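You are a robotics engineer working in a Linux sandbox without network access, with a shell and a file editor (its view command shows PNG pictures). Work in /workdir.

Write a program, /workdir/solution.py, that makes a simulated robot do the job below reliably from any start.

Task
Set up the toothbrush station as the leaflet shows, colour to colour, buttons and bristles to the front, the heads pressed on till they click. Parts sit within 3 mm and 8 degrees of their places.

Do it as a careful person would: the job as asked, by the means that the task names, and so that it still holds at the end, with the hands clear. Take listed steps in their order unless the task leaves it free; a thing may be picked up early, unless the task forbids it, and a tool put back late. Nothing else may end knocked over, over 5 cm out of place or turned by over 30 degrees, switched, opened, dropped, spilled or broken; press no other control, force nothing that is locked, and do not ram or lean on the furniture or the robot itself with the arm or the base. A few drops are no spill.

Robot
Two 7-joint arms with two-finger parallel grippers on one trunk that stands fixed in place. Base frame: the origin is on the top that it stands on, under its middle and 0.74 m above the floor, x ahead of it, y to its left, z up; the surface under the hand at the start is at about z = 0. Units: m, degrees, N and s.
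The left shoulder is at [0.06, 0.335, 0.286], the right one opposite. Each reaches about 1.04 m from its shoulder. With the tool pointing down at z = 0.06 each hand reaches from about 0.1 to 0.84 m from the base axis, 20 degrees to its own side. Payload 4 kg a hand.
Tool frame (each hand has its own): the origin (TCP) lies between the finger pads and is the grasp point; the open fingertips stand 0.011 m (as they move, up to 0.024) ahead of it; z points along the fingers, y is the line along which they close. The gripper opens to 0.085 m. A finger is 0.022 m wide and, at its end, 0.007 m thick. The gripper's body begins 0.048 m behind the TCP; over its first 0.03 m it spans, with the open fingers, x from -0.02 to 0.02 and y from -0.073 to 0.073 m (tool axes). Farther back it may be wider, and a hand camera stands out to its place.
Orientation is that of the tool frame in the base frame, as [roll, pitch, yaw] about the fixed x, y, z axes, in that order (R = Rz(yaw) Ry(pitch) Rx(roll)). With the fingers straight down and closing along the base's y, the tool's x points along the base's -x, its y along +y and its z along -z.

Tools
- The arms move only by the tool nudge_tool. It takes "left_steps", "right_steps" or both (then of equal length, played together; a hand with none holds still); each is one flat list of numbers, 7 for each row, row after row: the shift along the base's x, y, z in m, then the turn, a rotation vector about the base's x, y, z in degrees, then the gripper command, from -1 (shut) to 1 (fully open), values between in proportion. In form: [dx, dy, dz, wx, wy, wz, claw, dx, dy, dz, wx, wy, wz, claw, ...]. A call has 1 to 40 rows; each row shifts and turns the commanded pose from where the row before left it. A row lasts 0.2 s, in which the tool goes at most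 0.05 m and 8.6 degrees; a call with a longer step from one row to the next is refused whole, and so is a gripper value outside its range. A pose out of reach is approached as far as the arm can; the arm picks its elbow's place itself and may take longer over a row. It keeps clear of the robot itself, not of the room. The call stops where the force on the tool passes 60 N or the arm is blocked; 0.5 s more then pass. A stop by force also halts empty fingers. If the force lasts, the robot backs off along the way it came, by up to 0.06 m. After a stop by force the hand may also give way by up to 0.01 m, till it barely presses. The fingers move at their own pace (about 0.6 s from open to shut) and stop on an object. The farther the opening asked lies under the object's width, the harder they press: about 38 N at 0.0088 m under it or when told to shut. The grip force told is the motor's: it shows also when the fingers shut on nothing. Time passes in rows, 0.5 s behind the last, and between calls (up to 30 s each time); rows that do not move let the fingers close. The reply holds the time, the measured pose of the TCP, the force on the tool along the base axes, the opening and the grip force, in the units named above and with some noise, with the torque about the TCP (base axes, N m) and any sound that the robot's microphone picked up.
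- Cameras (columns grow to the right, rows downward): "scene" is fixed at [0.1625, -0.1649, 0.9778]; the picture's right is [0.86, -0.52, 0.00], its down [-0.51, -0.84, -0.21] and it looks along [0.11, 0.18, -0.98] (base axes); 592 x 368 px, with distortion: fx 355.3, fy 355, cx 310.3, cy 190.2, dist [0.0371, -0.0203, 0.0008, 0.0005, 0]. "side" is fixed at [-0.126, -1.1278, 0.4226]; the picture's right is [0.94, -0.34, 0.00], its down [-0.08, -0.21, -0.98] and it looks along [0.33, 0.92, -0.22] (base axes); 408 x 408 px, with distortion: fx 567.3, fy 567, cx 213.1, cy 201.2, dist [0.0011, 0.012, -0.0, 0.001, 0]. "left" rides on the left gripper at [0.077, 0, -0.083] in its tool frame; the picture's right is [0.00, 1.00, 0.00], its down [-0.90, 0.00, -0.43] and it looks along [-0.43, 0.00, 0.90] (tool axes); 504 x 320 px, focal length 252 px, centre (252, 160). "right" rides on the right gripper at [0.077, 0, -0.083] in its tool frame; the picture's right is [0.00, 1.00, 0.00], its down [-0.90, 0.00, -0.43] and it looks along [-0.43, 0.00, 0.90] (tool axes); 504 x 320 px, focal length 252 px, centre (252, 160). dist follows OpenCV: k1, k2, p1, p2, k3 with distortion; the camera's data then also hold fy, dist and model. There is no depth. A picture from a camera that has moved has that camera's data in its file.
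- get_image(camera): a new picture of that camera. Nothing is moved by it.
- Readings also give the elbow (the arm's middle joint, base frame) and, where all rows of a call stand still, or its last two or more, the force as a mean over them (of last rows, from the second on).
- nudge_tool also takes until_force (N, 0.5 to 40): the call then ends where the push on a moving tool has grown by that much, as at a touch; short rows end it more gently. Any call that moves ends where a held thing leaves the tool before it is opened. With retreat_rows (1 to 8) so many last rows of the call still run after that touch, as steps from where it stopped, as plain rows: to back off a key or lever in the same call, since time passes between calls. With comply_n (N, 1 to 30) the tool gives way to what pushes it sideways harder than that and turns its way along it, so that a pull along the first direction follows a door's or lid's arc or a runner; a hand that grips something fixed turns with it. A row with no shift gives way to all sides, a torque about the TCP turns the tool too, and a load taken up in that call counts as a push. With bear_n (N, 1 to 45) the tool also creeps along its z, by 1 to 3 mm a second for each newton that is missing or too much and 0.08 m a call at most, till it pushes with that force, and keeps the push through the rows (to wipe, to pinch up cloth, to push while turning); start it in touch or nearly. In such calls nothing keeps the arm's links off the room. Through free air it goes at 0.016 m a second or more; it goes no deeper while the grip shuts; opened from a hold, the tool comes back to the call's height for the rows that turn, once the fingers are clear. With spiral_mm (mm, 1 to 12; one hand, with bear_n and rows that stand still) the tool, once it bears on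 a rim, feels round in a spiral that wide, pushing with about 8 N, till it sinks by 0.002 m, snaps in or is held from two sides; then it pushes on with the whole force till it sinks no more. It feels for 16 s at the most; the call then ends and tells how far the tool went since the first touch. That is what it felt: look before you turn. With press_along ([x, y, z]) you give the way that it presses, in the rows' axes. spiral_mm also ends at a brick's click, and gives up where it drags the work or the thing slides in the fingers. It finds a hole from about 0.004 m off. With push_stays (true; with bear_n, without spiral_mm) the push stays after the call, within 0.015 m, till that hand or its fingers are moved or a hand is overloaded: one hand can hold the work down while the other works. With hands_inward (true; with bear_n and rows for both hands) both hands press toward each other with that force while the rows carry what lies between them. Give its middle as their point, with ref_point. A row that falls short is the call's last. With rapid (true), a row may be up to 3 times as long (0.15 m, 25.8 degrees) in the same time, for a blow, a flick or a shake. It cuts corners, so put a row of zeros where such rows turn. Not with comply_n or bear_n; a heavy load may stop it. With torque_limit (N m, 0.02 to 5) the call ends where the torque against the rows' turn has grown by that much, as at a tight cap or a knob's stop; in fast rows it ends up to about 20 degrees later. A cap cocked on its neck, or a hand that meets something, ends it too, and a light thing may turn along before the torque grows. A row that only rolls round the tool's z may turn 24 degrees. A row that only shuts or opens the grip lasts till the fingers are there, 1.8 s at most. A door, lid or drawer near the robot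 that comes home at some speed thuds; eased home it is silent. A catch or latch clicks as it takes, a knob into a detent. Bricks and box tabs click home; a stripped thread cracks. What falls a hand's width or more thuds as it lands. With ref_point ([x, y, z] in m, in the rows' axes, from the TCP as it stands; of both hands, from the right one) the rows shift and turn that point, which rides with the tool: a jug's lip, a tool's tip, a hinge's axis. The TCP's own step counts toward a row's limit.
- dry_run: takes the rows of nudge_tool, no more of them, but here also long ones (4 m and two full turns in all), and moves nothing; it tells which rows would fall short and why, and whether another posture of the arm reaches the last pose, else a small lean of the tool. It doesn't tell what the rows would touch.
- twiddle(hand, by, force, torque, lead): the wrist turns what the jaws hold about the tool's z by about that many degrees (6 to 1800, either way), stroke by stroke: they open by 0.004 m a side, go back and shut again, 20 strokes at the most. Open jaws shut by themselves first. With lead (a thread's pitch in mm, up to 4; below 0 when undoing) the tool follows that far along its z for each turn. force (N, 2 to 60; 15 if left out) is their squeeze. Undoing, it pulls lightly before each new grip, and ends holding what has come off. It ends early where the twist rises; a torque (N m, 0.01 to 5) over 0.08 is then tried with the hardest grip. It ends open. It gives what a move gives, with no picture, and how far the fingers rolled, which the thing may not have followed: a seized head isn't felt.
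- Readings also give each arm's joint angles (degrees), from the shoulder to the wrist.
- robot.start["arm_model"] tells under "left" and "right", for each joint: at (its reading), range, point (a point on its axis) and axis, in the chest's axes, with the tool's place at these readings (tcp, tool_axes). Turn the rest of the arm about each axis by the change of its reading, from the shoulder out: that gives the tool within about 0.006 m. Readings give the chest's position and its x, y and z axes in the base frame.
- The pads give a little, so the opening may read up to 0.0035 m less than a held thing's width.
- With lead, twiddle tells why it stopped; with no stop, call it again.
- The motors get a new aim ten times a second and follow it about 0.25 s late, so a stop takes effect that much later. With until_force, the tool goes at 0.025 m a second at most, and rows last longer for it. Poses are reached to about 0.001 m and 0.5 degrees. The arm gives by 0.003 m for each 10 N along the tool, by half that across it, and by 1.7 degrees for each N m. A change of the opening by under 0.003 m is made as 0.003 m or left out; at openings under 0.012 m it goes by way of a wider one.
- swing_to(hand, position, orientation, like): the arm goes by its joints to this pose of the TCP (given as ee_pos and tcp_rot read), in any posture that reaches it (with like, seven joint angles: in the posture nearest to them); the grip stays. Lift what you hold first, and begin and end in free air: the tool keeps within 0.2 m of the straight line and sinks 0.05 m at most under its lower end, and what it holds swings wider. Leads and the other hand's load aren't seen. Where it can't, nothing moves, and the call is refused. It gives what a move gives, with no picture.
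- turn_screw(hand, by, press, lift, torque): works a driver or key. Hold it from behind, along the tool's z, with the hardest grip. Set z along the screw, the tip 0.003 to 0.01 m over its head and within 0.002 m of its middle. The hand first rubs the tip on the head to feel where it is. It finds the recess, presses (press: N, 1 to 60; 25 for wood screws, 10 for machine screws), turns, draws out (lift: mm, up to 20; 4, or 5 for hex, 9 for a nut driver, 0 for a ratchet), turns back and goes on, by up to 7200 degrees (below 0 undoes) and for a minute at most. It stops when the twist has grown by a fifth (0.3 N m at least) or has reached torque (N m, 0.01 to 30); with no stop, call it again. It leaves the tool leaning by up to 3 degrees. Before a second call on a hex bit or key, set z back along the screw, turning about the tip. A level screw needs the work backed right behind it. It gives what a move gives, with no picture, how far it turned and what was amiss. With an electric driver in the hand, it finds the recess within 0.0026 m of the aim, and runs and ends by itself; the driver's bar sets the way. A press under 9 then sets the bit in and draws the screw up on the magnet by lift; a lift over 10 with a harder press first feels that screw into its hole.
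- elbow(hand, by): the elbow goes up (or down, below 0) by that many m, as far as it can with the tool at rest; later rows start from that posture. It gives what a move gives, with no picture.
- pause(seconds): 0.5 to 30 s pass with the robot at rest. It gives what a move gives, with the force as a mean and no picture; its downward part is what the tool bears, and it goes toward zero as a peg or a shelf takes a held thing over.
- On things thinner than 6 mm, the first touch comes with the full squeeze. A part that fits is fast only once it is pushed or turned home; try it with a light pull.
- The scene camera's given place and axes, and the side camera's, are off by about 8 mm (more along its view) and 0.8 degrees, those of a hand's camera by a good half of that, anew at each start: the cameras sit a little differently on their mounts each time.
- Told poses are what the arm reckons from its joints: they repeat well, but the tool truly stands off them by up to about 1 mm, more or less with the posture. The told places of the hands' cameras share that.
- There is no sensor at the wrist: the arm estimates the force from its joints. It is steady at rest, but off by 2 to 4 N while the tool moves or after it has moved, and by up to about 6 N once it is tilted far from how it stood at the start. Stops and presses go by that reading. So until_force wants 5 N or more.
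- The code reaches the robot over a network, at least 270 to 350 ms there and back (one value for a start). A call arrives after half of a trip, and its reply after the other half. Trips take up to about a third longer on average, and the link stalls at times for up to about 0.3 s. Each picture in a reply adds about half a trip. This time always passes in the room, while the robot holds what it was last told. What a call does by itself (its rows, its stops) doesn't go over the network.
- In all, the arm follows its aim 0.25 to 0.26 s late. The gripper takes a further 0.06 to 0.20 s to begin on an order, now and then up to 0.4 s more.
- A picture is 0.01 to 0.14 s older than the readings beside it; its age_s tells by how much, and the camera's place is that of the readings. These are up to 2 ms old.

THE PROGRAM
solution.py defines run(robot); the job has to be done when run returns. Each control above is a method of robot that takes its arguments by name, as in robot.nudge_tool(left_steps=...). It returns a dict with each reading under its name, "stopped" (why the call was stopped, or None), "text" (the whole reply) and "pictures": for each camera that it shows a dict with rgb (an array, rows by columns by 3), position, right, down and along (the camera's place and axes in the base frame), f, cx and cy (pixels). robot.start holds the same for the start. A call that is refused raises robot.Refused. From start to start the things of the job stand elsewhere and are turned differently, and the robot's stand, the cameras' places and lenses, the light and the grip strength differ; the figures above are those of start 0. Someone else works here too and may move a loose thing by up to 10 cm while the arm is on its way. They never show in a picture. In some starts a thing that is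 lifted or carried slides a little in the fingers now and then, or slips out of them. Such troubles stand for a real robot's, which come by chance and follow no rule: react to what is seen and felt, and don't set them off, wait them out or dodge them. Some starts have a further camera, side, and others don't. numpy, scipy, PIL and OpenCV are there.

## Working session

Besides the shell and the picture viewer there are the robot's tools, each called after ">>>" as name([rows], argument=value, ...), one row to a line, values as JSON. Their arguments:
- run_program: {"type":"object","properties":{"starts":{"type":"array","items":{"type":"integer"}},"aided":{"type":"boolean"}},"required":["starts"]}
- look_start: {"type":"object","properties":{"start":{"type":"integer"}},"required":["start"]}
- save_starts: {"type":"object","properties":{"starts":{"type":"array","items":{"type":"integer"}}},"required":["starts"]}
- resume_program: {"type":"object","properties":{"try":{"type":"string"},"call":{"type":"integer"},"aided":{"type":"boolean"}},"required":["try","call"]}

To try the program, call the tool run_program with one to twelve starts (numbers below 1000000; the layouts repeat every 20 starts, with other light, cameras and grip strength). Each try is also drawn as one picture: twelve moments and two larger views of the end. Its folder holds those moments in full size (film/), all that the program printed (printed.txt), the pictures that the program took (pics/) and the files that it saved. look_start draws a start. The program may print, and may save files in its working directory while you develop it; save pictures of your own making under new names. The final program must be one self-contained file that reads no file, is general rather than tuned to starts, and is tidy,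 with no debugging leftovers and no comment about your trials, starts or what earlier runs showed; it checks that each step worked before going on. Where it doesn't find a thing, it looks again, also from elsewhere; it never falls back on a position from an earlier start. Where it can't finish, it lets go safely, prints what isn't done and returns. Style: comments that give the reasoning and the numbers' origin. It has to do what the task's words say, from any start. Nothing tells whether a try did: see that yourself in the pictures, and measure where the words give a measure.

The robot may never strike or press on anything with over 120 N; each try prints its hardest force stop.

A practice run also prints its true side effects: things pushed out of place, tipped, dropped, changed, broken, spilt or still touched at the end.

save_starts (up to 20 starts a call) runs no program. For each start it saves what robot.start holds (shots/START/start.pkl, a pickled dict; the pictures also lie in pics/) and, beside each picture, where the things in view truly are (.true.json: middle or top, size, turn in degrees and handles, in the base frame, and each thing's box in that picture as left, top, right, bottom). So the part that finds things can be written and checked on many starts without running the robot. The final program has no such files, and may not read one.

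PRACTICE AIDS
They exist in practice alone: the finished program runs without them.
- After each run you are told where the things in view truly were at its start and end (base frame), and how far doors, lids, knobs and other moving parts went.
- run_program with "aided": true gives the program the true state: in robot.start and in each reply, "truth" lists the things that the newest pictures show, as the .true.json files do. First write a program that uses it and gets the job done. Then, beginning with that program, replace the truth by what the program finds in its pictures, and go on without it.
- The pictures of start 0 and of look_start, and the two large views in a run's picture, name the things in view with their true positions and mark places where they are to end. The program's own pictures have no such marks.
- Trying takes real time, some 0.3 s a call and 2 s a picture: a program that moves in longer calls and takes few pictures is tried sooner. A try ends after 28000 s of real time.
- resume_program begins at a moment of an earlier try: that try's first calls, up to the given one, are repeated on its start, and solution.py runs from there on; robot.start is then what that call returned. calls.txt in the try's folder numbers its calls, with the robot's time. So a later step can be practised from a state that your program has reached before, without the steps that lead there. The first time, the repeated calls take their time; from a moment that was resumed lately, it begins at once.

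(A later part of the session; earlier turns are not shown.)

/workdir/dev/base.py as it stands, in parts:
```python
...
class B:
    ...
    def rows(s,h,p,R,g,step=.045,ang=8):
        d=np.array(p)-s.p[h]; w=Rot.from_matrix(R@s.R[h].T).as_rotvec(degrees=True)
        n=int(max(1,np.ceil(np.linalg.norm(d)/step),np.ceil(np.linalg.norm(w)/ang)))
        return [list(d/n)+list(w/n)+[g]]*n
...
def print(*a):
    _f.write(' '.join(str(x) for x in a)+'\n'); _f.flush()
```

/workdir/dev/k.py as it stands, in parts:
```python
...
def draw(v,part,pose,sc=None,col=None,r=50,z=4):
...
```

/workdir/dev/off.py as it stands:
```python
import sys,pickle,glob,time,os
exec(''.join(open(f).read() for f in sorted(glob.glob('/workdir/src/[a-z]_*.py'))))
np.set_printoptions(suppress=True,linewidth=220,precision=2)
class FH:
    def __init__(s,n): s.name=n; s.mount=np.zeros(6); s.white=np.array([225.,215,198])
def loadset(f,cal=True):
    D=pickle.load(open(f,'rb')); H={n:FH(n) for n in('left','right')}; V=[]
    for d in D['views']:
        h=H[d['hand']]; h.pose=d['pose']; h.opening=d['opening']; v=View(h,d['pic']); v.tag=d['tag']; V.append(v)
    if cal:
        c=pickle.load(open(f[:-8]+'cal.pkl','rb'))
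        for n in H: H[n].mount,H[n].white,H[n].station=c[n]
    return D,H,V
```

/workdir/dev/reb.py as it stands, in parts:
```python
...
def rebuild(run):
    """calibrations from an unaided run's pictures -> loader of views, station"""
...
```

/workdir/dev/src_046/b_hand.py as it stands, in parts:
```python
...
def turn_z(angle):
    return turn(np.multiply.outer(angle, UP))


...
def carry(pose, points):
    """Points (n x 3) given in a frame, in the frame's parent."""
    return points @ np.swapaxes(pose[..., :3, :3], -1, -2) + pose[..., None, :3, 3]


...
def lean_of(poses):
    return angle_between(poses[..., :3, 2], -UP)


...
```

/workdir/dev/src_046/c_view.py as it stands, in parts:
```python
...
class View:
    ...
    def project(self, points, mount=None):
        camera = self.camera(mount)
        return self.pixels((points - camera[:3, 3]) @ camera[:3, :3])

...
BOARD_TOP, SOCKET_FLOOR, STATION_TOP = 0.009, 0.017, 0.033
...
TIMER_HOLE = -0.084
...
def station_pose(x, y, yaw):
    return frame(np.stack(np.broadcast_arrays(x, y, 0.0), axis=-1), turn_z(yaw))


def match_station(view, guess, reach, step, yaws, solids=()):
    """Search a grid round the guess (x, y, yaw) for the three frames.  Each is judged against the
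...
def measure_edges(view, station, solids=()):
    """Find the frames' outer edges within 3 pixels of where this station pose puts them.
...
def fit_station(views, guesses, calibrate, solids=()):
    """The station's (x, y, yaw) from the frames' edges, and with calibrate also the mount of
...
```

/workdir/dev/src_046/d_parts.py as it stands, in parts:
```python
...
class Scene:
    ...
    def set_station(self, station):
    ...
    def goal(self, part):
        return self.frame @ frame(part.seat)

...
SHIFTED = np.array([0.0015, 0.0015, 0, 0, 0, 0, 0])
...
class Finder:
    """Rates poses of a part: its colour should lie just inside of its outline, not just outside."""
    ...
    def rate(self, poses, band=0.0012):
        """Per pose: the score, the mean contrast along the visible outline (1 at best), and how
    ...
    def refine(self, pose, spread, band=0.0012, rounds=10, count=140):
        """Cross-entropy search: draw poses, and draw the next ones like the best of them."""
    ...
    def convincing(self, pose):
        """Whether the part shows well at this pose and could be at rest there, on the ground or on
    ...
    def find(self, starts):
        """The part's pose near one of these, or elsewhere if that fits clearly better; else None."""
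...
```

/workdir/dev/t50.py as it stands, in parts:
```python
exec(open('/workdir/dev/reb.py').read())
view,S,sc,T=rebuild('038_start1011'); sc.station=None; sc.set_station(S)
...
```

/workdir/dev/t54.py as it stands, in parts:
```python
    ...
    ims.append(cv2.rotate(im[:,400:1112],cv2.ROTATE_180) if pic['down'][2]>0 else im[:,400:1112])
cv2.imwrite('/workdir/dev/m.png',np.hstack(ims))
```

```bash
cd /workdir && cat src/e_plan.py
```

```text
# ---------------------------------------------------------------------------------------------
# Planning: routes, viewpoints and grasps
# ---------------------------------------------------------------------------------------------
class Room:
    """The scene as one hand meets it.  The other arm is parked beyond 0.26 m on its own side."""

    def __init__(self, scene, hand, without=()):
        self.hand, self.relief = hand, scene.relief(without)
        heights = self.relief.heights.copy()
        heights[:, self.relief.y * hand.side < -0.26] = TALL
        self.close, roomy = Relief(heights).widened(0.002), Relief(heights.copy())
        roomy.add_block(pillar(*hand.shoulder[:2], FOOT_ZONE, TALL))
        self.upper, self.near = roomy.widened(0.002), roomy.widened(0.006)
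        self.wide = Relief(np.maximum(Relief(heights * (heights < TALL)).widened(0.012).heights, self.upper.heights))
        lost = any(part.pose is None for part in scene.parts if part not in without)
        self.crossing = Relief(np.maximum(self.wide.heights, 0.085 * lost))  # a lost timer may stand anywhere

    def gap(self, poses, opening):
        """How far the gripper could sink from these poses.  The fingers may pass things at 2 mm, and
        their last 20 mm may enter the zone round the foot; the rest is less exactly known and keeps 6 mm."""
        points = finger_points(opening)
        tips = points[:, 2] > fingertip(opening) - 0.02
        return np.min([self.close.gap(poses, points[tips]), self.upper.gap(poses, points[~tips]),
                       self.near.gap(poses, BODY_POINTS) - 0.005], axis=0)

    def crowding(self, poses, opening):
        """A cost for poses that pass things more closely than they have to."""
        return (0.3 * (self.near.gap(poses, finger_points(opening)) < -0.002) +
                0.3 * (self.wide.gap(poses, BODY_POINTS) < 0.008))

    def route(self, hand, target):
        """Straight up, across by way of one point, and straight down; None if there is no such way.
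        A load is carried low, so that it would not fall far."""
        points = np.vstack([finger_points(hand.jaws)[::3], BODY_POINTS] + ([] if hand.load is None else [hand.load]))
        start = hand.over(hand.pose, 0.008)
        a, b = hand.coordinates(start), hand.coordinates(target)
        x, y, share = combinations(spaced(-0.15, 0.15, 0.05), spaced(-0.15, 0.15, 0.075), (0, 0.5, 1))
        detours = a + np.outer(share, b - a)
        detours[:, :2] = (a + b)[:2] / 2 + np.c_[x, y * max(1, abs(b - a)[1] / 0.3)]
        for vias in ([(a + b)[None] / 2] if hand.load is None else []) + [np.vstack([(a + b) / 2, detours])]:
            ways = np.concatenate([np.linspace(a, vias, 14, axis=1), np.linspace(vias, b, 14, axis=1)], axis=1)
            ways[..., 2] = 0
            poses = tool_pose(ways)
            lowest = (0.03 if hand.load is None else 0.01) - self.crossing.gap(poses, points).min(axis=1)
            length = np.linalg.norm(np.diff(ways[..., :2], axis=1), axis=2).sum(axis=1)
            for extra in (0, 0.06, 0.14):  # near its shoulder the arm reaches better when higher
                height = np.maximum(lowest, min(a[2], b[2])) + extra
                heights = np.linspace(np.maximum(a[2], height), np.maximum(b[2], height), 28, axis=1)
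                strain = hand.strain(raised(poses, heights))[:, 1:].max(axis=1)
                cost = np.where((strain < 1.15) & (height < 0.45), length + 4 * height + 0.05 * strain, np.inf)
                best = cost.argmin()
                if np.isfinite(cost[best]):
                    corners = [0, 27] if best == 0 else [0, 13, 27]
                    path = [*raised(poses[best, corners], heights[best, corners]), target]
                    return path if np.allclose(start[:2, 3], hand.pose[:2, 3]) else [start] + path
        return None

    def viewpoints(self, point, distance, spots, taken, front=None, floor=0.0):
        """Tool poses to look at a point from, the best first.  Good ones are close, see the spots at a
        slant, unhidden and against plain ground, and differ from the directions already taken."""
        far, lean, bearing, yaw = combinations((1, 1.2, 1.45), (0, 15, 30, 45), range(0, 360, 45), range(0, 360, 20))
        far, lean, bearing, yaw = (a[(lean > 0) | (bearing == 0)] for a in (far, lean, np.radians(bearing), yaw))
        poses = looking_at(point, far * distance, lean * np.cos(bearing), lean * np.sin(bearing), yaw)
        strain = self.hand.strain(poses)
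        usable = (strain < 0.7) & (poses[:, 2, 3] > floor) & (poses[:, 0, 3] > 0.1)  # in front of the arm's foot
        points = np.vstack([finger_points(FULL_OPENING)[::3], finger_points(0.03)[::3], BODY_POINTS])
        usable[usable] = self.wide.gap(poses[usable], points) > 0.025
        if not usable.any():
            return []
        poses = poses[usable]
        eyes = carry(poses, CAMERA_PLACE[None])
        rays = unit(eyes - spots)[:, :, None]
        before, behind = (spots[:, None] + rays * span[:, None]
                          for span in (spaced(0.012, 0.2, 0.004), spaced(-0.3, -0.02, 0.01)))
        hidden = (self.relief.height(before) > before[..., 2]).any(axis=2).mean(axis=1)
        busy = ((self.relief.height(behind) > behind[..., 2]) & (behind[..., 2] > 0.02)).any(axis=2).mean(axis=1)
        way = unit(eyes[:, 0] - point)
        slant = 45 if np.ptp(spots[:, 2]) > 0.04 else 30
        swing = abs(self.hand.coordinates(poses)[:, 5] - self.hand.coordinates(self.hand.pose)[5])
        cost = ((far - 1 + lean / 120 + 0.4 * strain)[usable] + 2 * hidden + 0.4 * busy + swing / 700 +
                ((angle_between(way, UP) - slant) / 30) ** 2)
        for other in taken:
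            cost += 1.5 * ramp(-angle_between(way, other), -55, 0) / len(taken) ** 0.5
        if front is not None:
            cost += 0.8 * ramp(-way @ front, -0.5, 0)
        return poses[np.argsort(cost)[:12]]


class Move:
    """Take a part at pick, with the jaws opened so far, and put it down at rest.  grip is the tool's
    pose in the part's frame; stop is how far over rest the fingers make it stay."""

    def __init__(self, hand, part, hold, opening, pick, grip, cost):
        self.hand, self.part, self.hold, self.opening = hand, part, hold, opening
        self.pick, self.grip, self.cost = pick, grip, cost
        self.rest, self.stop, self.final = None, 0.0, False

    @property
    def load(self):
        return carry(np.linalg.inv(self.grip), self.part.skin[::7])

    @property
    def release(self):
        """The opening with which the fingers can rise past the whole part, a head's bristles included."""
        return round(2 * abs(self.load[:, 1]).max() + 0.009, 3)

    @property
    def hover(self):
        """How far over its rest the part is brought before it is lowered."""
        return self.part.entry + 0.02 if self.final else self.stop + 0.012


class Planner:
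    STEEPEST = 60  # lean of the tool beyond which its wrist comes too near the table

    def __init__(self, scene, hands, part):
        self.scene, self.part = scene, part
        self.rooms = {hand: Room(scene, hand, without=[part]) for hand in hands}

    def picks(self, hand, hold, final):
        """All ways for this hand to take the part by this hold."""
        part, room, tip = self.part, self.rooms[hand], fingertip(hold.width)
        tilts = [t for t in range(-180, 180, 5) if not final or part.reversible or abs(t) <= part.most_lean]
        azimuth, tilt, centre, bite, shift = combinations(hold.azimuths, tilts, hold.centres, part.bites, part.shifts)
        axes = hold.axes @ turn_z(azimuth) @ turn(np.outer(tilt, [0, 1, 0])) @ DOWN
        poses = part.pose @ frame(np.outer(centre, hold.axes[:, 2]), axes) @ frame(np.c_[shift, 0 * shift, bite - tip])
        cost = hold.cost + 20 * abs(shift) - bite
        usable = (lean_of(poses) <= self.STEEPEST) & (abs(poses[:, 2, 1]) < 0.55) & (room.hand.strain(poses) < 1)
        poses, cost = poses[usable], cost[usable]
        if len(poses) == 0:
            return []
        crowded, shut, moves = Room(self.scene, hand), room.gap(poses, hold.width), []
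        for play, extra in ((0.018, 0.0), (0.010, 0.5)):
            # The tool goes down as far as it can; what counts is how much the pads then cover.
            opening = min(round(hold.width + play, 4), FULL_OPENING)
            gap = np.minimum(shut, crowded.close.gap(poses, finger_points(opening)) + 0.0005)
            picks = raised(poses, np.clip(0.0012 - gap, 0, None))
            grips = np.linalg.inv(part.pose) @ picks
            x, y, z = np.moveaxis(carry(np.linalg.inv(grips), hold.line), -1, 0)
            between = (abs(x) < PAD_HALF_WIDTH - 0.002) & (abs(y) < 0.002) & (z > tip - PAD_LENGTH + 0.002)
            covered = 0.001 * np.sum(between & (z < tip - 0.0005), axis=1)
            # The tips have to reach well past the axis, or they would squeeze a round part out.
            usable = (covered >= 0.55 * part.grip) & np.any(between & (z < tip - 0.0035), axis=1)
            if part.keep_off is not None:
                x, _, z = np.moveaxis(carry(np.linalg.inv(grips), part.keep_off), -1, 0)
                usable &= ~np.any((abs(x) < PAD_HALF_WIDTH) & (z < tip), axis=1)
            usable[usable] = crowded.gap(picks[usable], opening) > 0
            picks, grips = picks[usable], grips[usable]
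            lever = np.linalg.norm((picks[:, :3, 3] + 0.015 * picks[:, :3, 2] - part.pose[:3, 3])[:, :2], axis=1)
            total = ((cost + 2 * np.clip(1 - covered / part.grip, 0, 1))[usable] + extra + 5 * lever +
                     self.effort(room, picks, opening))
            # Grasps like one that failed (to about 25 degrees and 30 mm) cost more, and like two are out.
            failed = sum(np.exp(-np.sum((picks - pick)[:, :3] ** 2 * [2.5, 2.5, 2.5, 1000], axis=(1, 2)))
                         for pick in part.bad_picks)
            total += np.where(failed < 1.05, failed, np.inf)
            moves += [Move(hand, part, hold, opening, pick, grip, price)
                      for pick, grip, price in zip(picks, grips, total) if np.isfinite(price)]
        return moves

    def effort(self, room, poses, opening):
        """The cost of working at these poses, which are reached and left vertically."""
        strain = np.maximum(room.hand.strain(poses), room.hand.strain(raised(poses, 0.05)))
        return np.where(strain < 1, (lean_of(poses) / 45) ** 2 + 0.5 * strain + room.crowding(poses, opening), np.inf)

    def put_costs(self, move, rests, final):
        """For each of these poses of the held part: the cost of putting it there, and how far over it
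        the fingers stop."""
        room, poses = self.rooms[move.hand], rests @ move.grip
        cost, stop = np.full(len(poses), np.inf), np.zeros(len(poses))
        steepest = self.part.most_lean + 0.5 if final else self.STEEPEST
        usable = (lean_of(poses) <= steepest) & (room.hand.strain(poses) < 1)
        if usable.any():
            poses = poses[usable]
            gap = np.minimum(room.gap(poses, move.release), room.close.gap(poses, finger_points(move.hold.width)))
            stop[usable] = np.clip(-gap, 0, None)
            swing = abs(move.hand.coordinates(poses)[:, 5] - move.hand.coordinates(move.pick)[5])
            cost[usable] = self.effort(room, raised(poses, stop[usable]), move.release) + swing / 600
        return np.where(stop <= self.part.slack + 0.0005, cost + 50 * stop, np.inf), stop

    def seats(self):
        part = self.part
        spin, flip = combinations(range(0, 360, 15) if part.round else [0], (0, 180) if part.reversible else [0])
        return self.scene.goal(part) @ frame([0, 0, 0], turn_z(spin) @ turn(np.outer(flip, [1, 0, 0])))

    def free_rests(self, axes):
        """Poses on free spots of the board with these axes, turned about the vertical, and a cost for
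        being far away, or near other things or the edge."""
        scene, part = self.scene, self.part
        free = abs(scene.relief(without=[part]).heights - BOARD_TOP) < 0.001
        room = Relief(cv2.distanceTransform(free.astype(np.uint8), cv2.DIST_L2, 5) * Relief.CELL)
        x, y, yaw = combinations(spaced(-0.1, 0.1, 0.025), spaced(-0.3, 0.3, 0.025), range(0, 360, 30))
        rests = scene.board @ frame(np.c_[x, y, 0 * x + BOARD_TOP + part.underside(axes)], turn_z(yaw) @ axes)
        space = room.height(carry(rests, part.hull[::2])).min(axis=1)
        cost = 1.5 * ramp(-space, -0.05, -0.012) + 2.5 * np.linalg.norm(rests[:, :2, 3] - part.pose[:2, 3], axis=1)
        if axes[2, 2] < 0.5 and not part.reversible:  # to stand it up, a hand has to lean in from its top's side
            lean = 45 * unit(np.cross(UP, rests[:, :3, 2]))[:, :2]
            yaw = np.degrees(np.arctan2(-lean[:, 0], lean[:, 1]))
            poses = tool_pose([np.c_[rests[:, :3, 3], lean, yaw + half] for half in (0, 180)])
            cost += 2 * np.min([hand.strain(poses) for hand in self.rooms], axis=(0, 1)).clip(0, 1)
        best = np.argsort(np.where(space > 0.012, cost, np.inf))[:min(1000, np.sum(space > 0.012))]
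        return rests[best], cost[best]

    def direct(self, active):
        """The cheapest move that takes the part to its seat, or None."""
        moves = [move for hand in self.rooms for hold in self.part.holds if hold.final
                 for move in self.picks(hand, hold, True)]
        seats, best, least = self.seats(), None, np.inf
        for move in moves:
            move.cost += 0.15 * (move.hand is not active)
        for move in sorted(moves, key=lambda move: move.cost)[:400]:
            if move.cost >= least:
                break
            cost, stop = self.put_costs(move, seats, True)
            i = cost.argmin()
            if move.cost + cost[i] < least:
                best, least = move, move.cost + cost[i]
                move.cost, move.rest, move.stop, move.final = least, seats[i], stop[i], True
        return best

    def aside(self, moves, lying):
        """Moves that stand the part up, or lay it down, on a free spot; the cheapest first."""
        part, options = self.part, []
        if lying:
            axis, lack = upright_turn(part.pose[:3, 2]), 90 - angle_between(part.pose[:3, 2], UP)
            ways = [turn(unit(axis + 1e-9) * lack * (abs(lack) > 10)) @ part.pose[:3, :3]]
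        else:
            ways = [np.eye(3)] + [turn([180, 0, 0])] * part.reversible
        for axes in ways:
            rests, crowding = self.free_rests(axes)
            leans = [lean_of(axes @ move.grip[:3, :3]) for move in moves]
            order = np.argsort([move.cost + (lean / 45) ** 2 for move, lean in zip(moves, leans)])
            unlike = {}  # of grips with the same attitude only the cheapest
            for i in order:
                if leans[i] <= self.STEEPEST:
                    unlike.setdefault((moves[i].hand, *moves[i].grip[:3, :3].round(2).ravel()), moves[i])
            for move in list(unlike.values())[:16]:
                cost, stop = self.put_costs(move, rests, False)
                options += [(move.cost + price, move, rest, height)
                            for price, rest, height in zip(cost + crowding, rests, stop) if np.isfinite(price)]
        return sorted(options, key=lambda option: option[0])

    def way_out(self, move):
        """Where the hand can put down what it holds, as it now hangs: (pose, stop) or (None, None)."""
        rests, crowding = self.free_rests(self.part.pose[:3, :3])
        cost, stop = self.put_costs(move, rests, False)
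        best = np.argmin(cost + crowding) if np.isfinite(cost).any() else None
        return (None, None) if best is None else (rests[best], stop[best])

    def plan(self, active, depth=3):
        """The next move toward the seat: there at once, else upright onto a free spot, else laid out
        where it can be taken better.  The latter two only if there is a way on from there: a direct one
        or, at full depth, one by way of standing up."""
        move, part = self.direct(active), self.part
        if move or depth == 0:
            return move
        moves = [move for hand in self.rooms for hold in part.holds for move in self.picks(hand, hold, False)]
        start = part.pose
        for lying, onward_depth in ((False, 0), (True, 0), (True, 1))[:depth]:
            tried, options = [start], []
            for cost, move, rest, stop in self.aside(moves, lying) if moves else []:
                if len(tried) > 10 or len(options) > 2 * (depth == 3):
                    break
                apart = min(np.sum((rest - other) ** 2 * [1, 1, 1, 300]) for other in tried)  # 1: 60 mm or 40 degrees
                if apart > 0.5 * len(tried):  # ever farther afield
                    tried.append(rest)
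                    part.pose = rest
                    onward = self.plan(move.hand, onward_depth)
                    part.pose = start
                    options += [(cost + onward.cost, move, rest, stop)] if onward else []
            if options:  # a costly way on is one that a small error in putting down would bar
                cost, move, rest, stop = min(options, key=lambda option: option[0])
                move.cost, move.rest, move.stop = cost, rest, stop
                return move
        return None

    def next_move(self, active):
        """A planned move for which the loaded hand also has a route; None if there is none."""
        part = self.part
        if part.round:  # its azimuths are to count from jaws that are level, and square to the board's edges
            level = self.scene.board[:3, 1] if abs(part.pose[2, 2]) > 0.95 else np.cross(UP, part.pose[:3, 2])
            x, y = level @ part.pose[:3, :2]
            part.pose = part.pose @ frame([0, 0, 0], turn_z(np.degrees(np.arctan2(-x, y))))
        for _ in range(5):
            move = self.plan(active)
            if move is None:
                break
            loaded = copy(move.hand)
            loaded.pose, loaded.jaws, loaded.load = move.pick, move.hold.width, move.load
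            if self.rooms[move.hand].route(loaded, loaded.over(move.rest @ move.grip, move.hover)):
                return move
            part.bad_picks += [move.pick] * 2
        return None
```

```bash
cd /workdir && cat src/f_job.py
```

```text
# ---------------------------------------------------------------------------------------------
# The job
# ---------------------------------------------------------------------------------------------
class Setback(Exception):
    """A step did not work.  The part is looked for anew and tried again."""


class Missed(Setback):
    """The fingers closed on nothing."""


class Job:
    MOST_TRIES = 12  # for each part; it takes two to four if nothing goes wrong

    def __init__(self, robot):
        self.hands = [Hand(robot, 'left'), Hand(robot, 'right')]
        self.scene = Scene()
        self.active = None  # the one hand that is away from its park

    # ----- getting about -----
    def use(self, hand):
        if hand is not self.active or (hand.load is None and hand.wound_up()):
            self.park()
        self.active = hand

    def park(self):
        hand = self.active
        if hand is not None:
            path = [hand.park] if self.scene.station is None else Room(self.scene, hand).route(hand, hand.park)
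            if path is None or not hand.move(*path) or hand.wound_up():
                hand.swing_to_park()
        self.active = None

    def travel(self, hand, target, without=()):
        self.use(hand)
        path = Room(self.scene, hand, without).route(hand, target)
        return path is not None and hand.move(*path)

    def back_off(self, part):
        """Straight up, until the fingers are over the part, or over anything if it is lost."""
        hand = self.active
        top = 0.2 if part.pose is None else carry(part.pose, part.hull)[:, 2].max()
        lowest = carry(hand.pose, finger_points(hand.jaws))[:, 2].min()
        hand.move(hand.over(hand.pose, max(0.0, top + 0.015 - lowest)), step=0.02)

    # ----- looking -----
    def calibrate(self, hand, guess, turns):
        """Seen from four sides, the station's frames tell its place and the camera's mount apart."""
        self.use(hand)
        bearing = np.degrees(np.arctan2(*(guess[:2] - hand.shoulder[:2])[::-1]))
        views = []
        for shift, distance, twist in zip((0.07, 0, -0.07, 0), (0.27, 0.29, 0.30, 0.29), turns):
            point = [guess[0], guess[1] + shift * hand.side, STATION_TOP]
            hand.move(looking_at(point, distance, yaw=180 + bearing + twist * hand.side))
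            views.append(hand.picture())
        matches = [match_station(view, guess, 0.024, 0.001, (-4, -2, 0, 2, 4)) for view in views]
        good = [(view, station) for view, (score, station) in zip(views, matches) if score > 0.5]
        if len(good) < 3:
            return None, views
        hand.white = np.median([station_white(*pair) for pair in good], axis=0)
        station, count = fit_station(*zip(*good), calibrate=True)
        return station if count > 150 else None, views  # of 108 edge points in each picture

    def survey(self, hand, x=0.25, lean=-15):
        """Two pictures from over all things, which together show this hand's half of the table."""
        self.use(hand)
        views = []
        for y in (0.28, 0.05):
            hand.move(looking_at([x, y * hand.side, 0], 0.43, lean_y=lean))
            views.append(hand.picture())
        return views

    def get_bearings(self):
        """Find the station, calibrate both cameras on it and find the parts; False without a station."""
        views, stations = [], []
        for hand in self.hands:
            hand.swing_to_park()
        for hand in self.hands[::-1]:
            for x, lean, turns in ((0.25, -15, (135, 45, -45, -135)), (0.35, -25, (110, 20, -70, -140)),
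                                   (0.2, 0, (140, 70, -20, -110))):
                overview = self.survey(hand, x, lean)
                guess = stations[0] if stations else max(
                    (match_station(view, np.array([0.3, 0, 0]), 0.2, 0.004, range(-30, 31, 6)) for view in overview),
                    key=lambda match: match[0])[1]
                station, close = self.calibrate(hand, guess, turns)
                if station is not None:
                    break
            else:
                return False
            stations.append(station)
            views += overview + close[::2]
            self.scene.set_station(np.mean(stations, axis=0))
            self.hands[0].wall = self.scene.wall
        for part in self.scene.parts:
            part.pose = Finder(self.scene, part, views).search()
            if part.stand is not None and part.pose is not None and part.pose[2, 2] > 0.95:
                self.scene.stands.append(part.stand + part.pose[:3, 3] * [1, 1, 0])
        return True

    def look(self, point, distance, taken, part=None):
        """Two pictures of a point, from other directions than those taken (which it adds to).  They are
        to show the part; without one they are taken from over all things, known or not."""
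        spots, front, floor = point[None], None, 0.21
        if part is not None:
            spots = carry(part.pose, np.outer(spaced(-0.5, 0.9, 0.3), UP) * part.hull[:, 2].max())
            front, floor = None if part.round else -part.pose[:3, 0], 0.0
        first = self.active if self.active and abs(point[1]) < 0.16 else self.hands[int(point[1] < 0)]
        views = []
        for hand in sorted(self.hands, key=lambda hand: hand is not first):
            for _ in range(2 - len(views)):
                room = Room(self.scene, hand, [part])
                seeing = room.viewpoints(point, distance, spots, taken, None if views else front, floor)
                if any(self.travel(hand, pose) for pose in seeing[:4]):
                    hand.set_jaws(FULL_OPENING)
                    views.append(hand.picture())
                    taken.append(unit(views[-1].eye - point))
        return views

    def look_closely(self, part, taken):
        """The part's pose in two close pictures of where it is thought to be, else None."""
        part.last_seen = part.pose[:3, 3]
        part.views = self.look(part.last_seen, 0.19 + 0.7 * part.hull[:, 2].max(), taken, part)
        return Finder(self.scene, part, part.views).find([part.pose]) if part.views else None

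    def notice_changes(self, views, but):
        """Other parts may have been moved; they are in the way where they are now."""
        for part in self.scene.parts:
            if part is not but and not part.done and not part.on_shaft:
                finder = Finder(self.scene, part, views)
                if part.pose is None or finder.gone(part.pose):
                    found = finder.search()
                    if found is not None and finder.rate(found[None])[2][0] > 1.3:  # it shows in both
                        part.pose = found

    def search(self, part, around):
        """Look for a lost part in ever wider circles, from over all things."""
        x, y = self.scene.station[:2]
        grid = [(x + dx, y + dy) for dx in (-0.08, 0.1, -0.17) for dy in (0.2, 0, -0.2, 0.4, -0.4)]
        taken = []
        for number, place in enumerate([around[:2]] * 2 + sorted(grid, key=lambda p: np.linalg.norm(p - around[:2]))):
            views = self.look(np.r_[place, 0.02], 0.33, taken if number < 2 else [])
            pose = Finder(self.scene, part, views).search() if views else None
            if pose is not None:
                return pose
        return None

    def locate(self, part):
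        """Bring the part's pose up to date; False if it is nowhere to be seen."""
        taken = []
        for _ in range(5):
            if part.pose is None:
                part.pose, taken = self.search(part, part.last_seen), []
            if part.pose is None:
                return False
            part.pose = self.look_closely(part, taken)
            self.notice_changes(part.views, but=part)
            centred = part.pose is not None and np.linalg.norm(part.pose[:3, 3] - part.last_seen) < 0.03
            if centred and len(part.views) > 1:
                return True
        return False

    def follow_station(self, view):
        """Measure the station again, with this hand in this posture: its errors then cancel."""
        scene, solids = self.scene, self.scene.solids()
        score, guess = match_station(view, scene.station, 0.006, 0.001, (-2, 0, 2), solids)
        if score < 0.25:
            far_score, far_guess = match_station(view, scene.station, 0.11, 0.003, range(-20, 21, 4), solids)
            if far_score > max(0.4, 2 * score):
                score, guess = match_station(view, far_guess, 0.004, 0.001, (-2, 0, 2), solids)
        if score > 0.1:
            station, count = fit_station([view], [guess], False, solids)
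            if count >= 25:
                scene.set_station(station)

    def review(self):
        """Look the station over: it may have been shifted, and what stood in it may be gone."""
        views = self.look(np.r_[self.scene.station[:2], 0.06], 0.36, [])
        for view in views:
            self.follow_station(view)
        for part in self.scene.parts:
            if part.done and part.socketed:
                part.done = not Finder(self.scene, part, views).gone(self.scene.goal(part))
            elif part.done and not part.rests_on.done:
                part.done, part.on_shaft = False, True

    # ----- judging -----
    def offset(self, part, pose):
        return np.linalg.inv(self.scene.goal(part)) @ pose

    def on_its_axis(self, part, pose):
        offset = self.offset(part, pose)
        return np.linalg.norm(offset[:2, 3]) < 0.005 and abs(offset[2, 3]) < 0.014 and offset[2, 2] > 0.98

    def in_place(self, part):
        """Socket, hole and shaft centre a part and a socket squares it, so what is left to see is that
        it is all the way down (to half a head's click) and faces the front."""
        offset = self.offset(part, part.pose)
        down, facing = offset[2, 3] < Head.proud / 2, part.round or offset[0, 0] > 0.93
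        return self.on_its_axis(part, part.pose) and down and facing

    # ----- handling -----
    def grasp(self, part, move):
        hand = move.hand
        self.use(hand)
        hand.set_jaws(move.opening)
        lowest = carry(move.pick, finger_points(move.opening))[:, 2].min()
        height = carry(part.pose, part.hull)[:, 2].max() + 0.02 - lowest
        arrived = self.travel(hand, hand.over(move.pick, height))
        if arrived and hand.wound_up():  # once more by way of the park: with a load it can't unwind
            arrived = self.travel(hand, hand.over(move.pick, height))
        if not arrived:
            part.bad_picks.append(move.pick)
            raise Setback('the hand did not get over it')
        if not part.on_shaft:  # the last look is by the hand that takes it, as late as can be
            view = hand.picture()
            if Finder(self.scene, part, [view]).gone(part.pose, 0.3):
                part.bad_picks.append(move.pick)
                raise Setback('it is no longer where it was')
            pose = Finder(self.scene, part, part.views + [view] * 2).refine(part.pose, SHIFTED, rounds=6)
            part.pose, move.pick = pose, frame(pose[:3, 3] - part.pose[:3, 3]) @ move.pick
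        touched = hand.feel(move.pick, 8, step=0.004)
        if touched and hand.miss(move.pick) < 0.003:  # the fingertips are on the ground
            move.pick = raised(move.pick, hand.pose[2, 3] - move.pick[2, 3] + 0.001)
        elif touched:
            part.bad_picks.append(move.pick)
            raise Setback('the fingers met something on the way down')
        if not hand.trim(move.pick):
            part.bad_picks.append(move.pick)
            raise Setback('the arm fell short')
        hand.set_jaws(move.hold.width - 0.01)  # 9 mm under the width gives the full squeeze
        held = hand.holding()
        if not held or abs(hand.opening - move.hold.width) > (0.003 if move.final else 0.006):
            hand.set_jaws(move.opening)
            part.bad_picks.append(move.pick)
            raise Setback('it sat wrongly between the fingers') if held else Missed('the fingers closed on nothing')
        # The pads centre and square the part; in their plane it stays as it lay.
        error = np.linalg.inv(move.grip) @ np.linalg.inv(part.pose) @ hand.pose
        roll = Rotation.from_matrix(error[:3, :3]).as_rotvec(degrees=True)
        move.grip = move.grip @ frame(error[:3, 3] * [1, 0, 1], turn(roll * [0, 1, 0]))
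        hand.load, hand.clicked = move.load, False

    def check_hold(self, part, move):
        """Keep the held part's pose up to date; a Setback if it has left the fingers."""
        hand = move.hand
        part.pose = hand.pose @ np.linalg.inv(move.grip)
        part.last_seen = part.pose[:3, 3]
        if not hand.holding():
            over_seat = np.linalg.norm(self.offset(part, part.pose)[:2, 3]) < 0.012
            part.pose = raised(self.scene.goal(part), part.proud) if over_seat else None
            part.on_shaft, hand.load = over_seat and not part.socketed, None
            hand.set_jaws(move.release)
            raise Setback('it slipped out of the fingers')

    def release(self, part, move):
        part.pose = move.hand.pose @ np.linalg.inv(move.grip)
        move.hand.load = None
        move.hand.set_jaws(move.release)
        self.back_off(part)

    def carry_over(self, part, move):
        arrived = self.travel(move.hand, move.hand.over(move.rest @ move.grip, move.hover), without=[part])
        self.check_hold(part, move)
        return arrived

    def set_down(self, part, move):
        """Onto a free spot, until it is borne."""
        if self.carry_over(part, move):
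            move.hand.feel(raised(move.rest @ move.grip, -0.008), 6, step=0.0015)
            self.check_hold(part, move)
            self.release(part, move)
            return True
        return False

    def put_away(self, part, move, start):
        """Get rid of a part that can't go on: onto a free spot, else back, else just down."""
        rest, stop = Planner(self.scene, [move.hand], part).way_out(move)
        move.final = False
        for move.rest, move.stop in ([] if rest is None else [(rest, stop)]) + [(start, 0.0)]:
            if self.set_down(part, move):
                return
        move.hand.feel(raised(move.hand.pose, -0.3), 6, step=0.004)
        self.release(part, move)

    def aim(self, part, move):
        """Hold the part just over its seat, as the station is seen from there; False if it can't be."""
        hand, scene = move.hand, self.scene
        for _ in range(3):
            if not self.carry_over(part, move):
                return False
            before, relative = move.rest, np.linalg.inv(scene.frame) @ move.rest
            self.follow_station(hand.picture())
            move.rest = scene.frame @ relative
            if np.linalg.norm(move.rest[:3, 3] - before[:3, 3]) < 0.005:
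                lower_end = np.linalg.inv(move.rest @ move.grip) @ raised(move.rest, -part.underside(move.rest))[:, 3]
                hand.trim(raised(move.rest @ move.grip, part.entry + 0.005), lower_end[:3])
                self.check_hold(part, move)
                return True
        return False

    def insert(self, part, move):
        """Lower the part past the socket's rim or the shaft's tip; False if it would not go.  A spiral
        drags a handle along in its socket, so a shaft is first felt for by dabs round the aim.  Its hole
        has about 1 mm of play."""
        if not self.aim(part, move):
            return False
        hand, aimed = move.hand, move.rest
        rim = (aimed @ move.grip)[2, 3] + (part.entry + max(move.stop, part.proud)) / 2  # a higher touch is on the rim
        dabs = [] if part.socketed else 0.0017 * turn_z(np.arange(0, 360, 60))[:, 0]
        for shift in [np.zeros(3), *dabs]:
            move.rest = frame(shift) @ aimed
            if shift.any():
                hand.move(raised(hand.pose, 0.004), raised(move.rest @ move.grip, part.entry + 0.004))
            touched = hand.feel(raised(move.rest @ move.grip, -0.009), 7)
            self.check_hold(part, move)
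            if not touched or hand.pose[2, 3] < rim:
                return touched
        hand.nudge([hand.pose] * 2, bear_n=10, spiral_mm=8, press_along=[0, 0, -1])
        self.check_hold(part, move)
        return hand.pose[2, 3] < rim

    def press(self, part, move):
        """Press a head till it clicks.  That takes up to 45 N, under which the arm gives by up to 30 mm."""
        hand, under = move.hand, raised(move.rest @ move.grip, -0.035)
        if not hand.clicked and not hand.feel(under, 38):  # without a stop the push would stay on
            hand.nudge([frame(hand.pose[:3, 3] - under[:3, 3]) @ hand.pose])
        if not hand.clicked and hand.holding():
            hand.nudge([hand.pose] * 10, bear_n=45, press_along=[0, 0, -1])
        part.pressed = True

    def finish(self, part, move):
        """Let go of a part in its seat.  A ring that was held on its shaft is captive, and a head that
        clicked is home.  The rest get a look."""
        if isinstance(part, Head):
            self.press(part, move)
        self.release(part, move)
        part.pose = self.scene.goal(part)
        part.done = isinstance(part, Ring) or (isinstance(part, Head) and move.hand.clicked)
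        part.on_shaft = not part.socketed

    def bring(self, part):
        """Take a part to its seat, or a step on the way there."""
        move, start = Planner(self.scene, self.hands, part).next_move(self.active), part.pose
        if move is None:
            part.tries, part.bad_picks = part.tries + 2, []
            raise Setback('there is no room for the fingers')
        self.grasp(part, move)
        if not (self.insert if move.final else self.set_down)(part, move):
            part.bad_picks.append(move.pick)
            self.put_away(part, move, start)
            self.review()
            raise Setback('it did not get there')
        if move.final:
            self.finish(part, move)

    def try_shaft(self, part):
        """A ring hardly shows on a handle of its colour, nor a white head over the station, but the
        fingers feel them.  A head is never lifted from there, for it may take the handle along."""
        goal = self.scene.goal(part)
        part.pose = raised(goal, part.proud)
        seen = self.look_closely(part, []) if isinstance(part, Head) else None
        if seen is not None and self.on_its_axis(part, seen):
            yaw = np.degrees(np.arctan2(seen[1, 0], seen[0, 0]))
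            part.pose = frame(np.r_[goal[:2, 3], seen[2, 3]], turn_z(yaw))
            part.done = part.pressed and self.in_place(part)
        if not part.done:
            move = Planner(self.scene, self.hands, part).direct(self.active)
            if move is None:
                part.bad_picks = []
                raise Setback('there is no room for the fingers')
            try:
                self.grasp(part, move)
            except Missed:
                part.pose, part.on_shaft, part.pressed, part.last_seen = None, False, False, goal[:3, 3]
                raise
            if not part.round:  # bristles to the front
                move.hand.move(raised(move.rest @ move.grip, part.pose[2, 3] - goal[2, 3]))
            self.finish(part, move)

    def advance(self, part):
        """One look at a part and, unless it is in its place, one move."""
        if not part.on_shaft:
            if not self.locate(part):
                part.tries += 3  # the search has been long
                part.on_shaft = not part.socketed
                raise Setback('it was not to be seen')
            part.done = part.socketed and self.in_place(part)
            part.on_shaft = not part.socketed and self.on_its_axis(part, part.pose)
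        if part.on_shaft:
            self.try_shaft(part)
        elif not part.done:
            self.bring(part)

    def next_part(self):
        """The first in the leaflet's order that can be worked on, or None."""
        return next((part for part in self.scene.parts if not part.done and part.tries < self.MOST_TRIES
                     and (part.socketed or part.rests_on.done)), None)

    def run(self):
        """Returns what is not done."""
        if not self.get_bearings():
            return ['the station was not found']
        while self.next_part():
            for part in iter(self.next_part, None):
                part.tries += 1
                try:
                    self.advance(part)
                except Setback as setback:
                    print(f'{part.name}: {setback}')
                    if self.active is not None:
                        self.back_off(part)
            self.review()
        return [part.name for part in self.scene.parts if not part.done]


def run(robot):
    job = Job(robot)
    missing = job.run()
    job.park()
    print('Not done: ' + ', '.join(missing) if missing else 'The station is set up.')
```

```bash
cd /workdir && cat > dev/t57.py <<'E'
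exec(open('/workdir/dev/reb.py').read())
import inspect
print(inspect.getsource(rebuild) if False else '')
view,S,sc,T=rebuild('047_start1133'); sc.station=None; sc.set_station(S)
for p in sc.parts[:9]: p.pose=sc.goal(p)
p=sc.timer; q0=sc.goal(p); rows=[]
print('S',S)
for pair in ((288,292),(362,365),(404,407),(451,454)):
    V=[view(k) for k in pair]; p.pose=q0; F=Finder(sc,p,V); q=F.find([q0])
    print(pair,'found',None if q is None else (q[:3,3]-q0[:3,3]).round(4),None if q is None else q[:3,2].round(2),None if q is None else np.round(F.rate(q[None]),2).ravel())
    r=F.refine(q0,SHIFTED); print('   seat',(r[:3,3]-q0[:3,3]).round(4),np.round(F.rate(r[None]),2).ravel(),np.round(F.rate(r[None],.002),2).ravel(),F.convincing(r),np.round(F.rate(q0[None]),2).ravel())
    rows.append(np.hstack([draw(v,p,z_,col=c,r=50,z=2) for v in V for z_,c in ((q if q is not None else q0,None),(r,None),(r,'yellow'))]))
cv2.imwrite('/workdir/dev/m.png',np.vstack(rows))
E
OMP_NUM_THREADS=1 python3 dev/t57.py; grep -n "def draw" -A22 dev/t12.py; sed -n 1,30p dev/t12.py
```

```text
right [351.01 -69.78  -0.06] 420 [-0.5   2.89 -9.04  0.82 -4.58 -4.27] [208.4  205.72 194.68]
left [350.16 -69.43   0.21] 432 [ 0.12  0.2   0.4  11.54  6.89 -0.47] [213.98 205.32 189.55]
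S [ 0.35 -0.07  0.08]
(288, 292) found [-0. -0.  0.] [0. 0. 1.] [0.39 0.53 1.16]
   seat [-0. -0.  0.] [0.39 0.53 1.16] [0.5  0.63 1.16] True [0.27 0.43 1.18]
(362, 365) found [0.   0.02 0.01] [-0.27 -0.66  0.7 ] [0.68 0.8  1.34]
   seat [-0. -0.  0.] [0.35 0.5  1.16] [0.48 0.61 1.16] True [-0.04  0.17  1.21]
(404, 407) found [0.   0.02 0.01] [-0.26 -0.67  0.7 ] [0.53 0.7  1.34]
   seat [-0. -0.  0.] [0.3  0.46 1.13] [0.38 0.54 1.11] True [0.   0.2  1.16]
(451, 454) found [0.   0.02 0.01] [-0.26 -0.63  0.74] [0.69 0.84 1.26]
   seat [-0. -0.  0.] [0.41 0.55 1.16] [0.53 0.65 1.16] True [-0.03  0.17  1.16]
# first sightings
exec(open('/workdir/dev/k.py').read())
import re
def tname(p): return 'sonic brush head' if 'head' in p.name else 'sand timer' if 'timer' in p.name else p.name.replace(' ',' brush ')
def desc(p,pose,F,T,off=0):
    if pose is None: return 'NONE'
    ts=[t for t in T if t['name']==tname(p)]
    c=pose[:3,3]-off+(pose[:3,0]*-.0035 if 'head' in p.name else 0); r=F.rate(pose[None],.002)
    t=min(ts,key=lambda t:np.linalg.norm(np.array(t['centre'])-c)) if ts else dict(centre=c*0,tilt=-1,yaw=0)
    cl='' if not p.clue else ' b'+'/'.join('%.2f'%np.nan_to_num(sample(e['cyan'],v.project(carry(pose[None],p.clue[1])))).mean() for v,e in zip(F.views,F.evidence))
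    return f"{np.round((c-t['centre'])*1e3,1)} t{angle_between(pose[:3,2],UP):.0f}/{t['tilt']}"+('' if p.round else f" y{np.degrees(np.arctan2(pose[1,0],pose[0,0])):.0f}/{t['yaw']+90:.0f}")+f" c{r[1][0]:.2f} v{r[2][0]:.1f}"+cl
def all_truth(s):
    T={}
    for f in glob.glob(f'/workdir/shots/{s%20}/pics/*.true.json')+glob.glob(f'/workdir/shots/{s%20}/*.true.json'):
        j=json.load(open(f)); j=j['things'] if isinstance(j,dict) else j
        for t in j: T[t['name'],tuple(t['centre'])]=t
    return list(T.values())
def first_sets():
    for f in sorted(glob.glob('/workdir/runs/011_*/data.pkl')):
        D,H,V=loadset(f); yield f[14:-9],[V[i] for i in(0,1,3,6,7,9)],(H['left'].station+H['right'].station)/2,D['truth']
    for d in sorted(glob.glob('/workdir/runs/014_*')):
        l=[x for x in open(d+'/log.txt') if 'bearings' in x][0]; st,ml,wl,mr,wr=[np.array(x.split(),float) for x in re.findall(r'\[([^\]]*)\]',l)]
        fs=[f[:-5] for f in sorted(glob.glob(d+'/pics/*.json')) if not re.search('000_|true',f)][:12]
        yield d[14:],[from_pic(fs[i],*((mr/1e3,wr) if i<6 else (ml/1e3,wl)),.085) for i in (0,1,2,4,6,7,8,10)],st,all_truth(int(d.split('start')[1]))
if __name__=='__main__':
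  for n,(name,V,st,T) in enumerate(first_sets()):
    if n%2!=int(sys.argv[1]): continue
    sc=Scene(); sc.set_station(st); print(name,'station',[round(match_station(v,st,.004,.001,(0,))[0],2) for v in V])
    for p in sc.parts:
        t0=time.time(); F=Finder(sc,p,V); p.pose=F.search(); s=desc(p,p.pose,F,T)
```

View /workdir/dev/m.png

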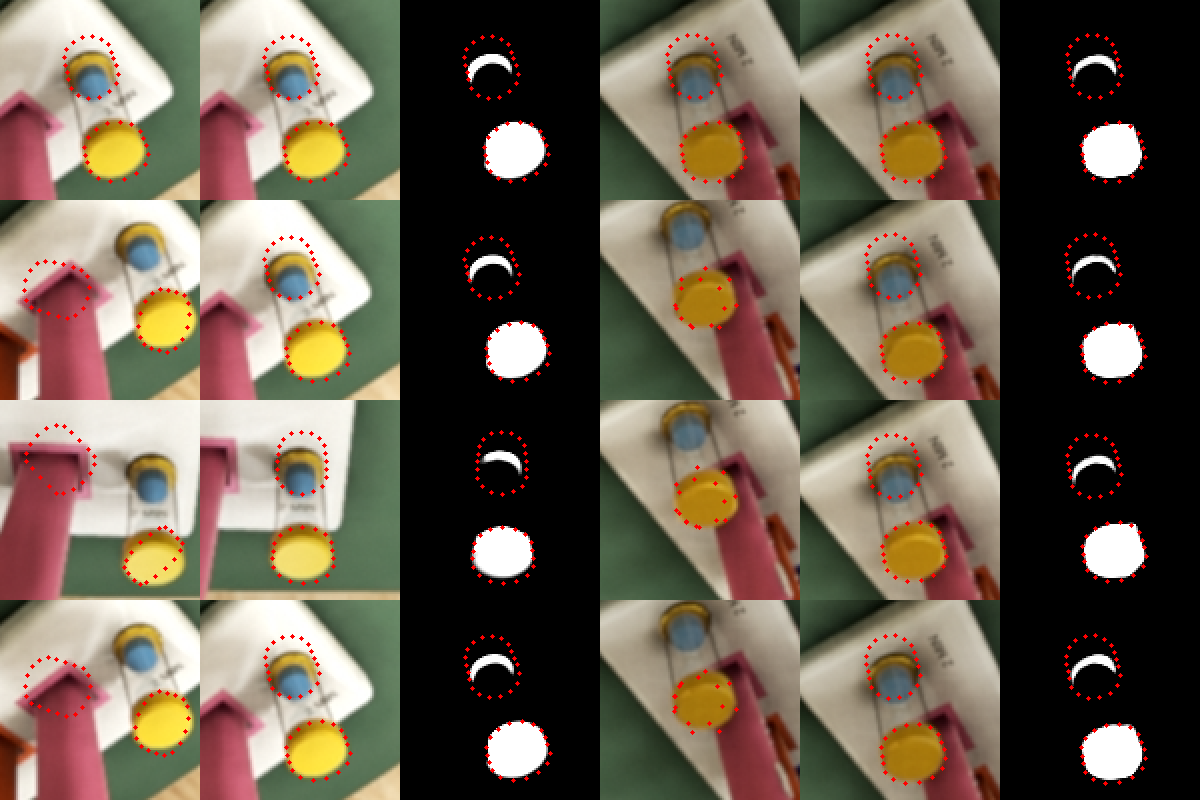

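```bash
cd /workdir && sed -n 262,300p runs/047_start1133/calls.txt | cut -c1-260; cat dev/k.py | head -60
```

```text
262 697.2 s nudge_tool
263 698.6 s nudge_tool
264 700.1 s nudge_tool
265 703.0 s nudge_tool
266 704.6 s nudge_tool
267 705.0 s get_image
268 709.6 s nudge_tool
269 710.9 s nudge_tool
270 711.3 s get_image
271 716.3 s nudge_tool
272 721.5 s nudge_tool
273 726.2 s nudge_tool
274 726.6 s get_image
275 730.6 s nudge_tool
276 732.3 s nudge_tool
277 741.6 s nudge_tool
278 747.1 s nudge_tool
279 747.6 s get_image
280 749.5 s nudge_tool
281 751.7 s nudge_tool
282 769.2 s nudge_tool
283 778.5 s nudge_tool
284 783.4 s nudge_tool
285 786.4 s nudge_tool
286 787.9 s nudge_tool
287 789.3 s nudge_tool
288 795.5 s nudge_tool
289 797.2 s nudge_tool
290 797.5 s get_image
291 802.8 s nudge_tool
292 804.3 s nudge_tool
293 805.6 s nudge_tool
294 805.9 s get_image
295 810.9 s nudge_tool
296 812.1 s nudge_tool
297 812.5 s get_image
298 818.1 s nudge_tool
299 819.4 s nudge_tool
300 819.8 s get_image
exec(open('/workdir/dev/off.py').read())
import json
def unpack(d):
    h=FH(d['hand']); h.mount,h.white,h.pose,h.opening=d['mount'],d['white'],d['tool'],d['opening']
    v=View(h,dict(rgb=d['rgb'],right=d['told'][:3,0],down=d['told'][:3,1],along=d['told'][:3,2],position=d['told'][:3,3],f=d['focal'],cx=d['centre'][0]+.5,cy=d['centre'][1]+.5)); v.raw=d['rgb']; return v
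def scene_of(k):
    sc=Scene(); sc.set_station(k['station']); sc.stands=k['stands'] if 'board' in k else [carry(sc.frame,s) for s in k['stands']]
    if 'board' in k: sc.board=k['board']
    for p,q in zip(sc.parts,k['poses']): p.pose=q
    return sc,[p for p in sc.parts if p.name==k['part']][0]
def draw(v,part,pose,sc=None,col=None,r=50,z=4):
    im=np.ascontiguousarray(v.raw[...,::-1]).astype(np.uint8)
    if col: e=v.evidence(col); im=np.dstack([np.where(np.isnan(e),c,np.clip(e,0,1)*255) for c in(90,0,0)]).astype(np.uint8)
    c=v.project(pose[None,:3,3])[0].round().astype(int); im=cv2.copyMakeBorder(im,r,r,r,r,0); c=np.clip(c,0,[503,319])
    im=cv2.resize(im[c[1]:c[1]+2*r,c[0]:c[0]+2*r],None,fx=z,fy=z,interpolation=cv2.INTER_NEAREST)
    eye=carry(np.linalg.inv(pose),v.eye[None])
    for pc in part.pieces:
        if pc.colour:
            for u in v.project(carry(pose,pc.outline(eye)[0][0])): cv2.circle(im,tuple(((u-c+r+.5)*z).round().astype(int).tolist()),2,(0,0,255),-1)
    return im
def from_pic(f,mount,white,opening):
    j=json.load(open(f+'.json')); j['rgb']=cv2.imread(f+'.png')[...,::-1]; h=FH('x'); h.mount,h.white,h.opening=mount,white,opening
    cam=frame(j['position'],np.array([j['right'],j['down'],j['along']]).T); h.pose=cam@np.linalg.inv(frame(CAMERA_PLACE,np.array([[0,1,0],[-.9026,0,-.4305],[-.4305,0,.9026]]).T))
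    v=View(h,j); v.raw=j['rgb']; return v
```

```bash
cd /workdir && cat > dev/t58.py <<'E'
exec(open('/workdir/dev/reb.py').read())
np.set_printoptions(precision=2,suppress=True)
view,S,sc,T=rebuild('047_start1133'); sc.station=None; sc.set_station(S)
print([ (t['name'],t['centre'],t.get('yaw')) for t in T if 'station' in t['name'] or 'timer' in t['name']])
for p in sc.parts[:9]: p.pose=sc.goal(p)
p=sc.timer; rows=[]
for k in (279,288,292,323,335,353,362,365,443,451,454):
    v=view(k,.0235 if k in (279,323,353,443) else .085); p.pose=None
    solids=sc.solids()
    score,guess=match_station(v,S,.006,.001,(-2,0,2),solids)
    st,c=fit_station([v],[guess],False,solids)
    pts,at,ac=measure_edges(v,st,solids)
    hole=(station_pose(*st)@np.r_[0,TIMER_HOLE,0,1])[:2]-(station_pose(*S)@np.r_[0,TIMER_HOLE,0,1])[:2]
    print(k,'%.2f'%score,c,(st-S)*[1e3,1e3,1],'hole',hole*1e3,'eye',v.eye,'tool',v.tool[:3,3]*1e3,'lean %.0f'%lean_of(v.tool))
    if k in (279,323,353,443):
        im=cv2.resize(np.clip(v.rgb,0,255).astype(np.uint8)[...,::-1],None,fx=1.5,fy=1.5); im=np.ascontiguousarray(im)
        for a in at: cv2.circle(im,tuple(np.int32((a+.5)*1.5)),1,(0,255,0),-1)
        ring=carry(station_pose(*st),turn_z(np.arange(0,360,15))@[.013,0,0]+[0,TIMER_HOLE,STATION_TOP])
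        for a in v.project(ring): cv2.circle(im,tuple(np.int32((a+.5)*1.5)),1,(0,0,255),-1)
        rows.append(im)
cv2.imwrite('/workdir/dev/m.png',np.vstack([np.hstack(rows[:2]),np.hstack(rows[2:])]))
E
OMP_NUM_THREADS=1 python3 dev/t58.py
```

```text
right [351.01 -69.78  -0.06] 420 [-0.5   2.89 -9.04  0.82 -4.58 -4.27] [208.4  205.72 194.68]
left [350.16 -69.43   0.21] 432 [ 0.12  0.2   0.4  11.54  6.89 -0.47] [213.98 205.32 189.55]
[('sand timer', [0.257, -0.105, 0.047], 148.0), ('toothbrush station', [0.35, -0.07, 0.021], -90.0)]
279 0.18 7 [ 0.44 -0.8  -1.23] hole [-1.37 -0.79] eye [ 0.43 -0.23  0.2 ] tool [ 353.49 -155.74  136.85] lean 20
288 0.17 6 [ 0.22 -0.59 -0.19] hole [-0.07 -0.59] eye [ 0.48 -0.21  0.23] tool [ 393.18 -163.5   159.75] lean 15
292 0.14 1 [ 0.67 -0.9  -0.68] hole [-0.33 -0.89] eye [ 0.3  -0.28  0.23] tool [ 343.86 -194.18  160.31] lean 15
323 0.06 0 [-11193.62    463.22     62.4 ] hole [-11119.24    508.4 ] eye [ 0.45 -0.25  0.12] tool [ 368.22 -166.36  134.22] lean 55
335 0.10 0 [-2.  1.  0.] hole [-2.  1.] eye [ 0.51 -0.07  0.39] tool [430.06 -68.66 301.34] lean 0
353 0.12 0 [  -0.82 -431.67    0.46] hole [  -0.14 -431.66] eye [ 0.43 -0.23  0.2 ] tool [ 354.2  -155.34  136.82] lean 20
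362 0.17 5 [-1.26 -0.26 -1.57] hole [-3.56 -0.23] eye [ 0.47 -0.21  0.23] tool [ 392.72 -162.72  159.75] lean 15
365 0.24 0 [  4.17 155.84  -0.99] hole [  2.72 155.85] eye [ 0.3  -0.29  0.23] tool [ 342.7 -195.3  160.2] lean 15
443 0.05 0 [   5.59 -312.34    2.47] hole [   9.21 -312.25] eye [ 0.38 -0.26  0.2 ] tool [ 352.2  -155.54  137.15] lean 20
451 0.17 6 [-1.69 -0.16 -1.26] hole [-3.54 -0.15] eye [ 0.48 -0.21  0.23] tool [ 392.69 -162.45  160.23] lean 15
454 0.24 0 [  -9.58 -377.57   -1.51] hole [ -11.79 -377.55] eye [ 0.3  -0.28  0.23] tool [ 343.65 -194.94  158.76] lean 15
```

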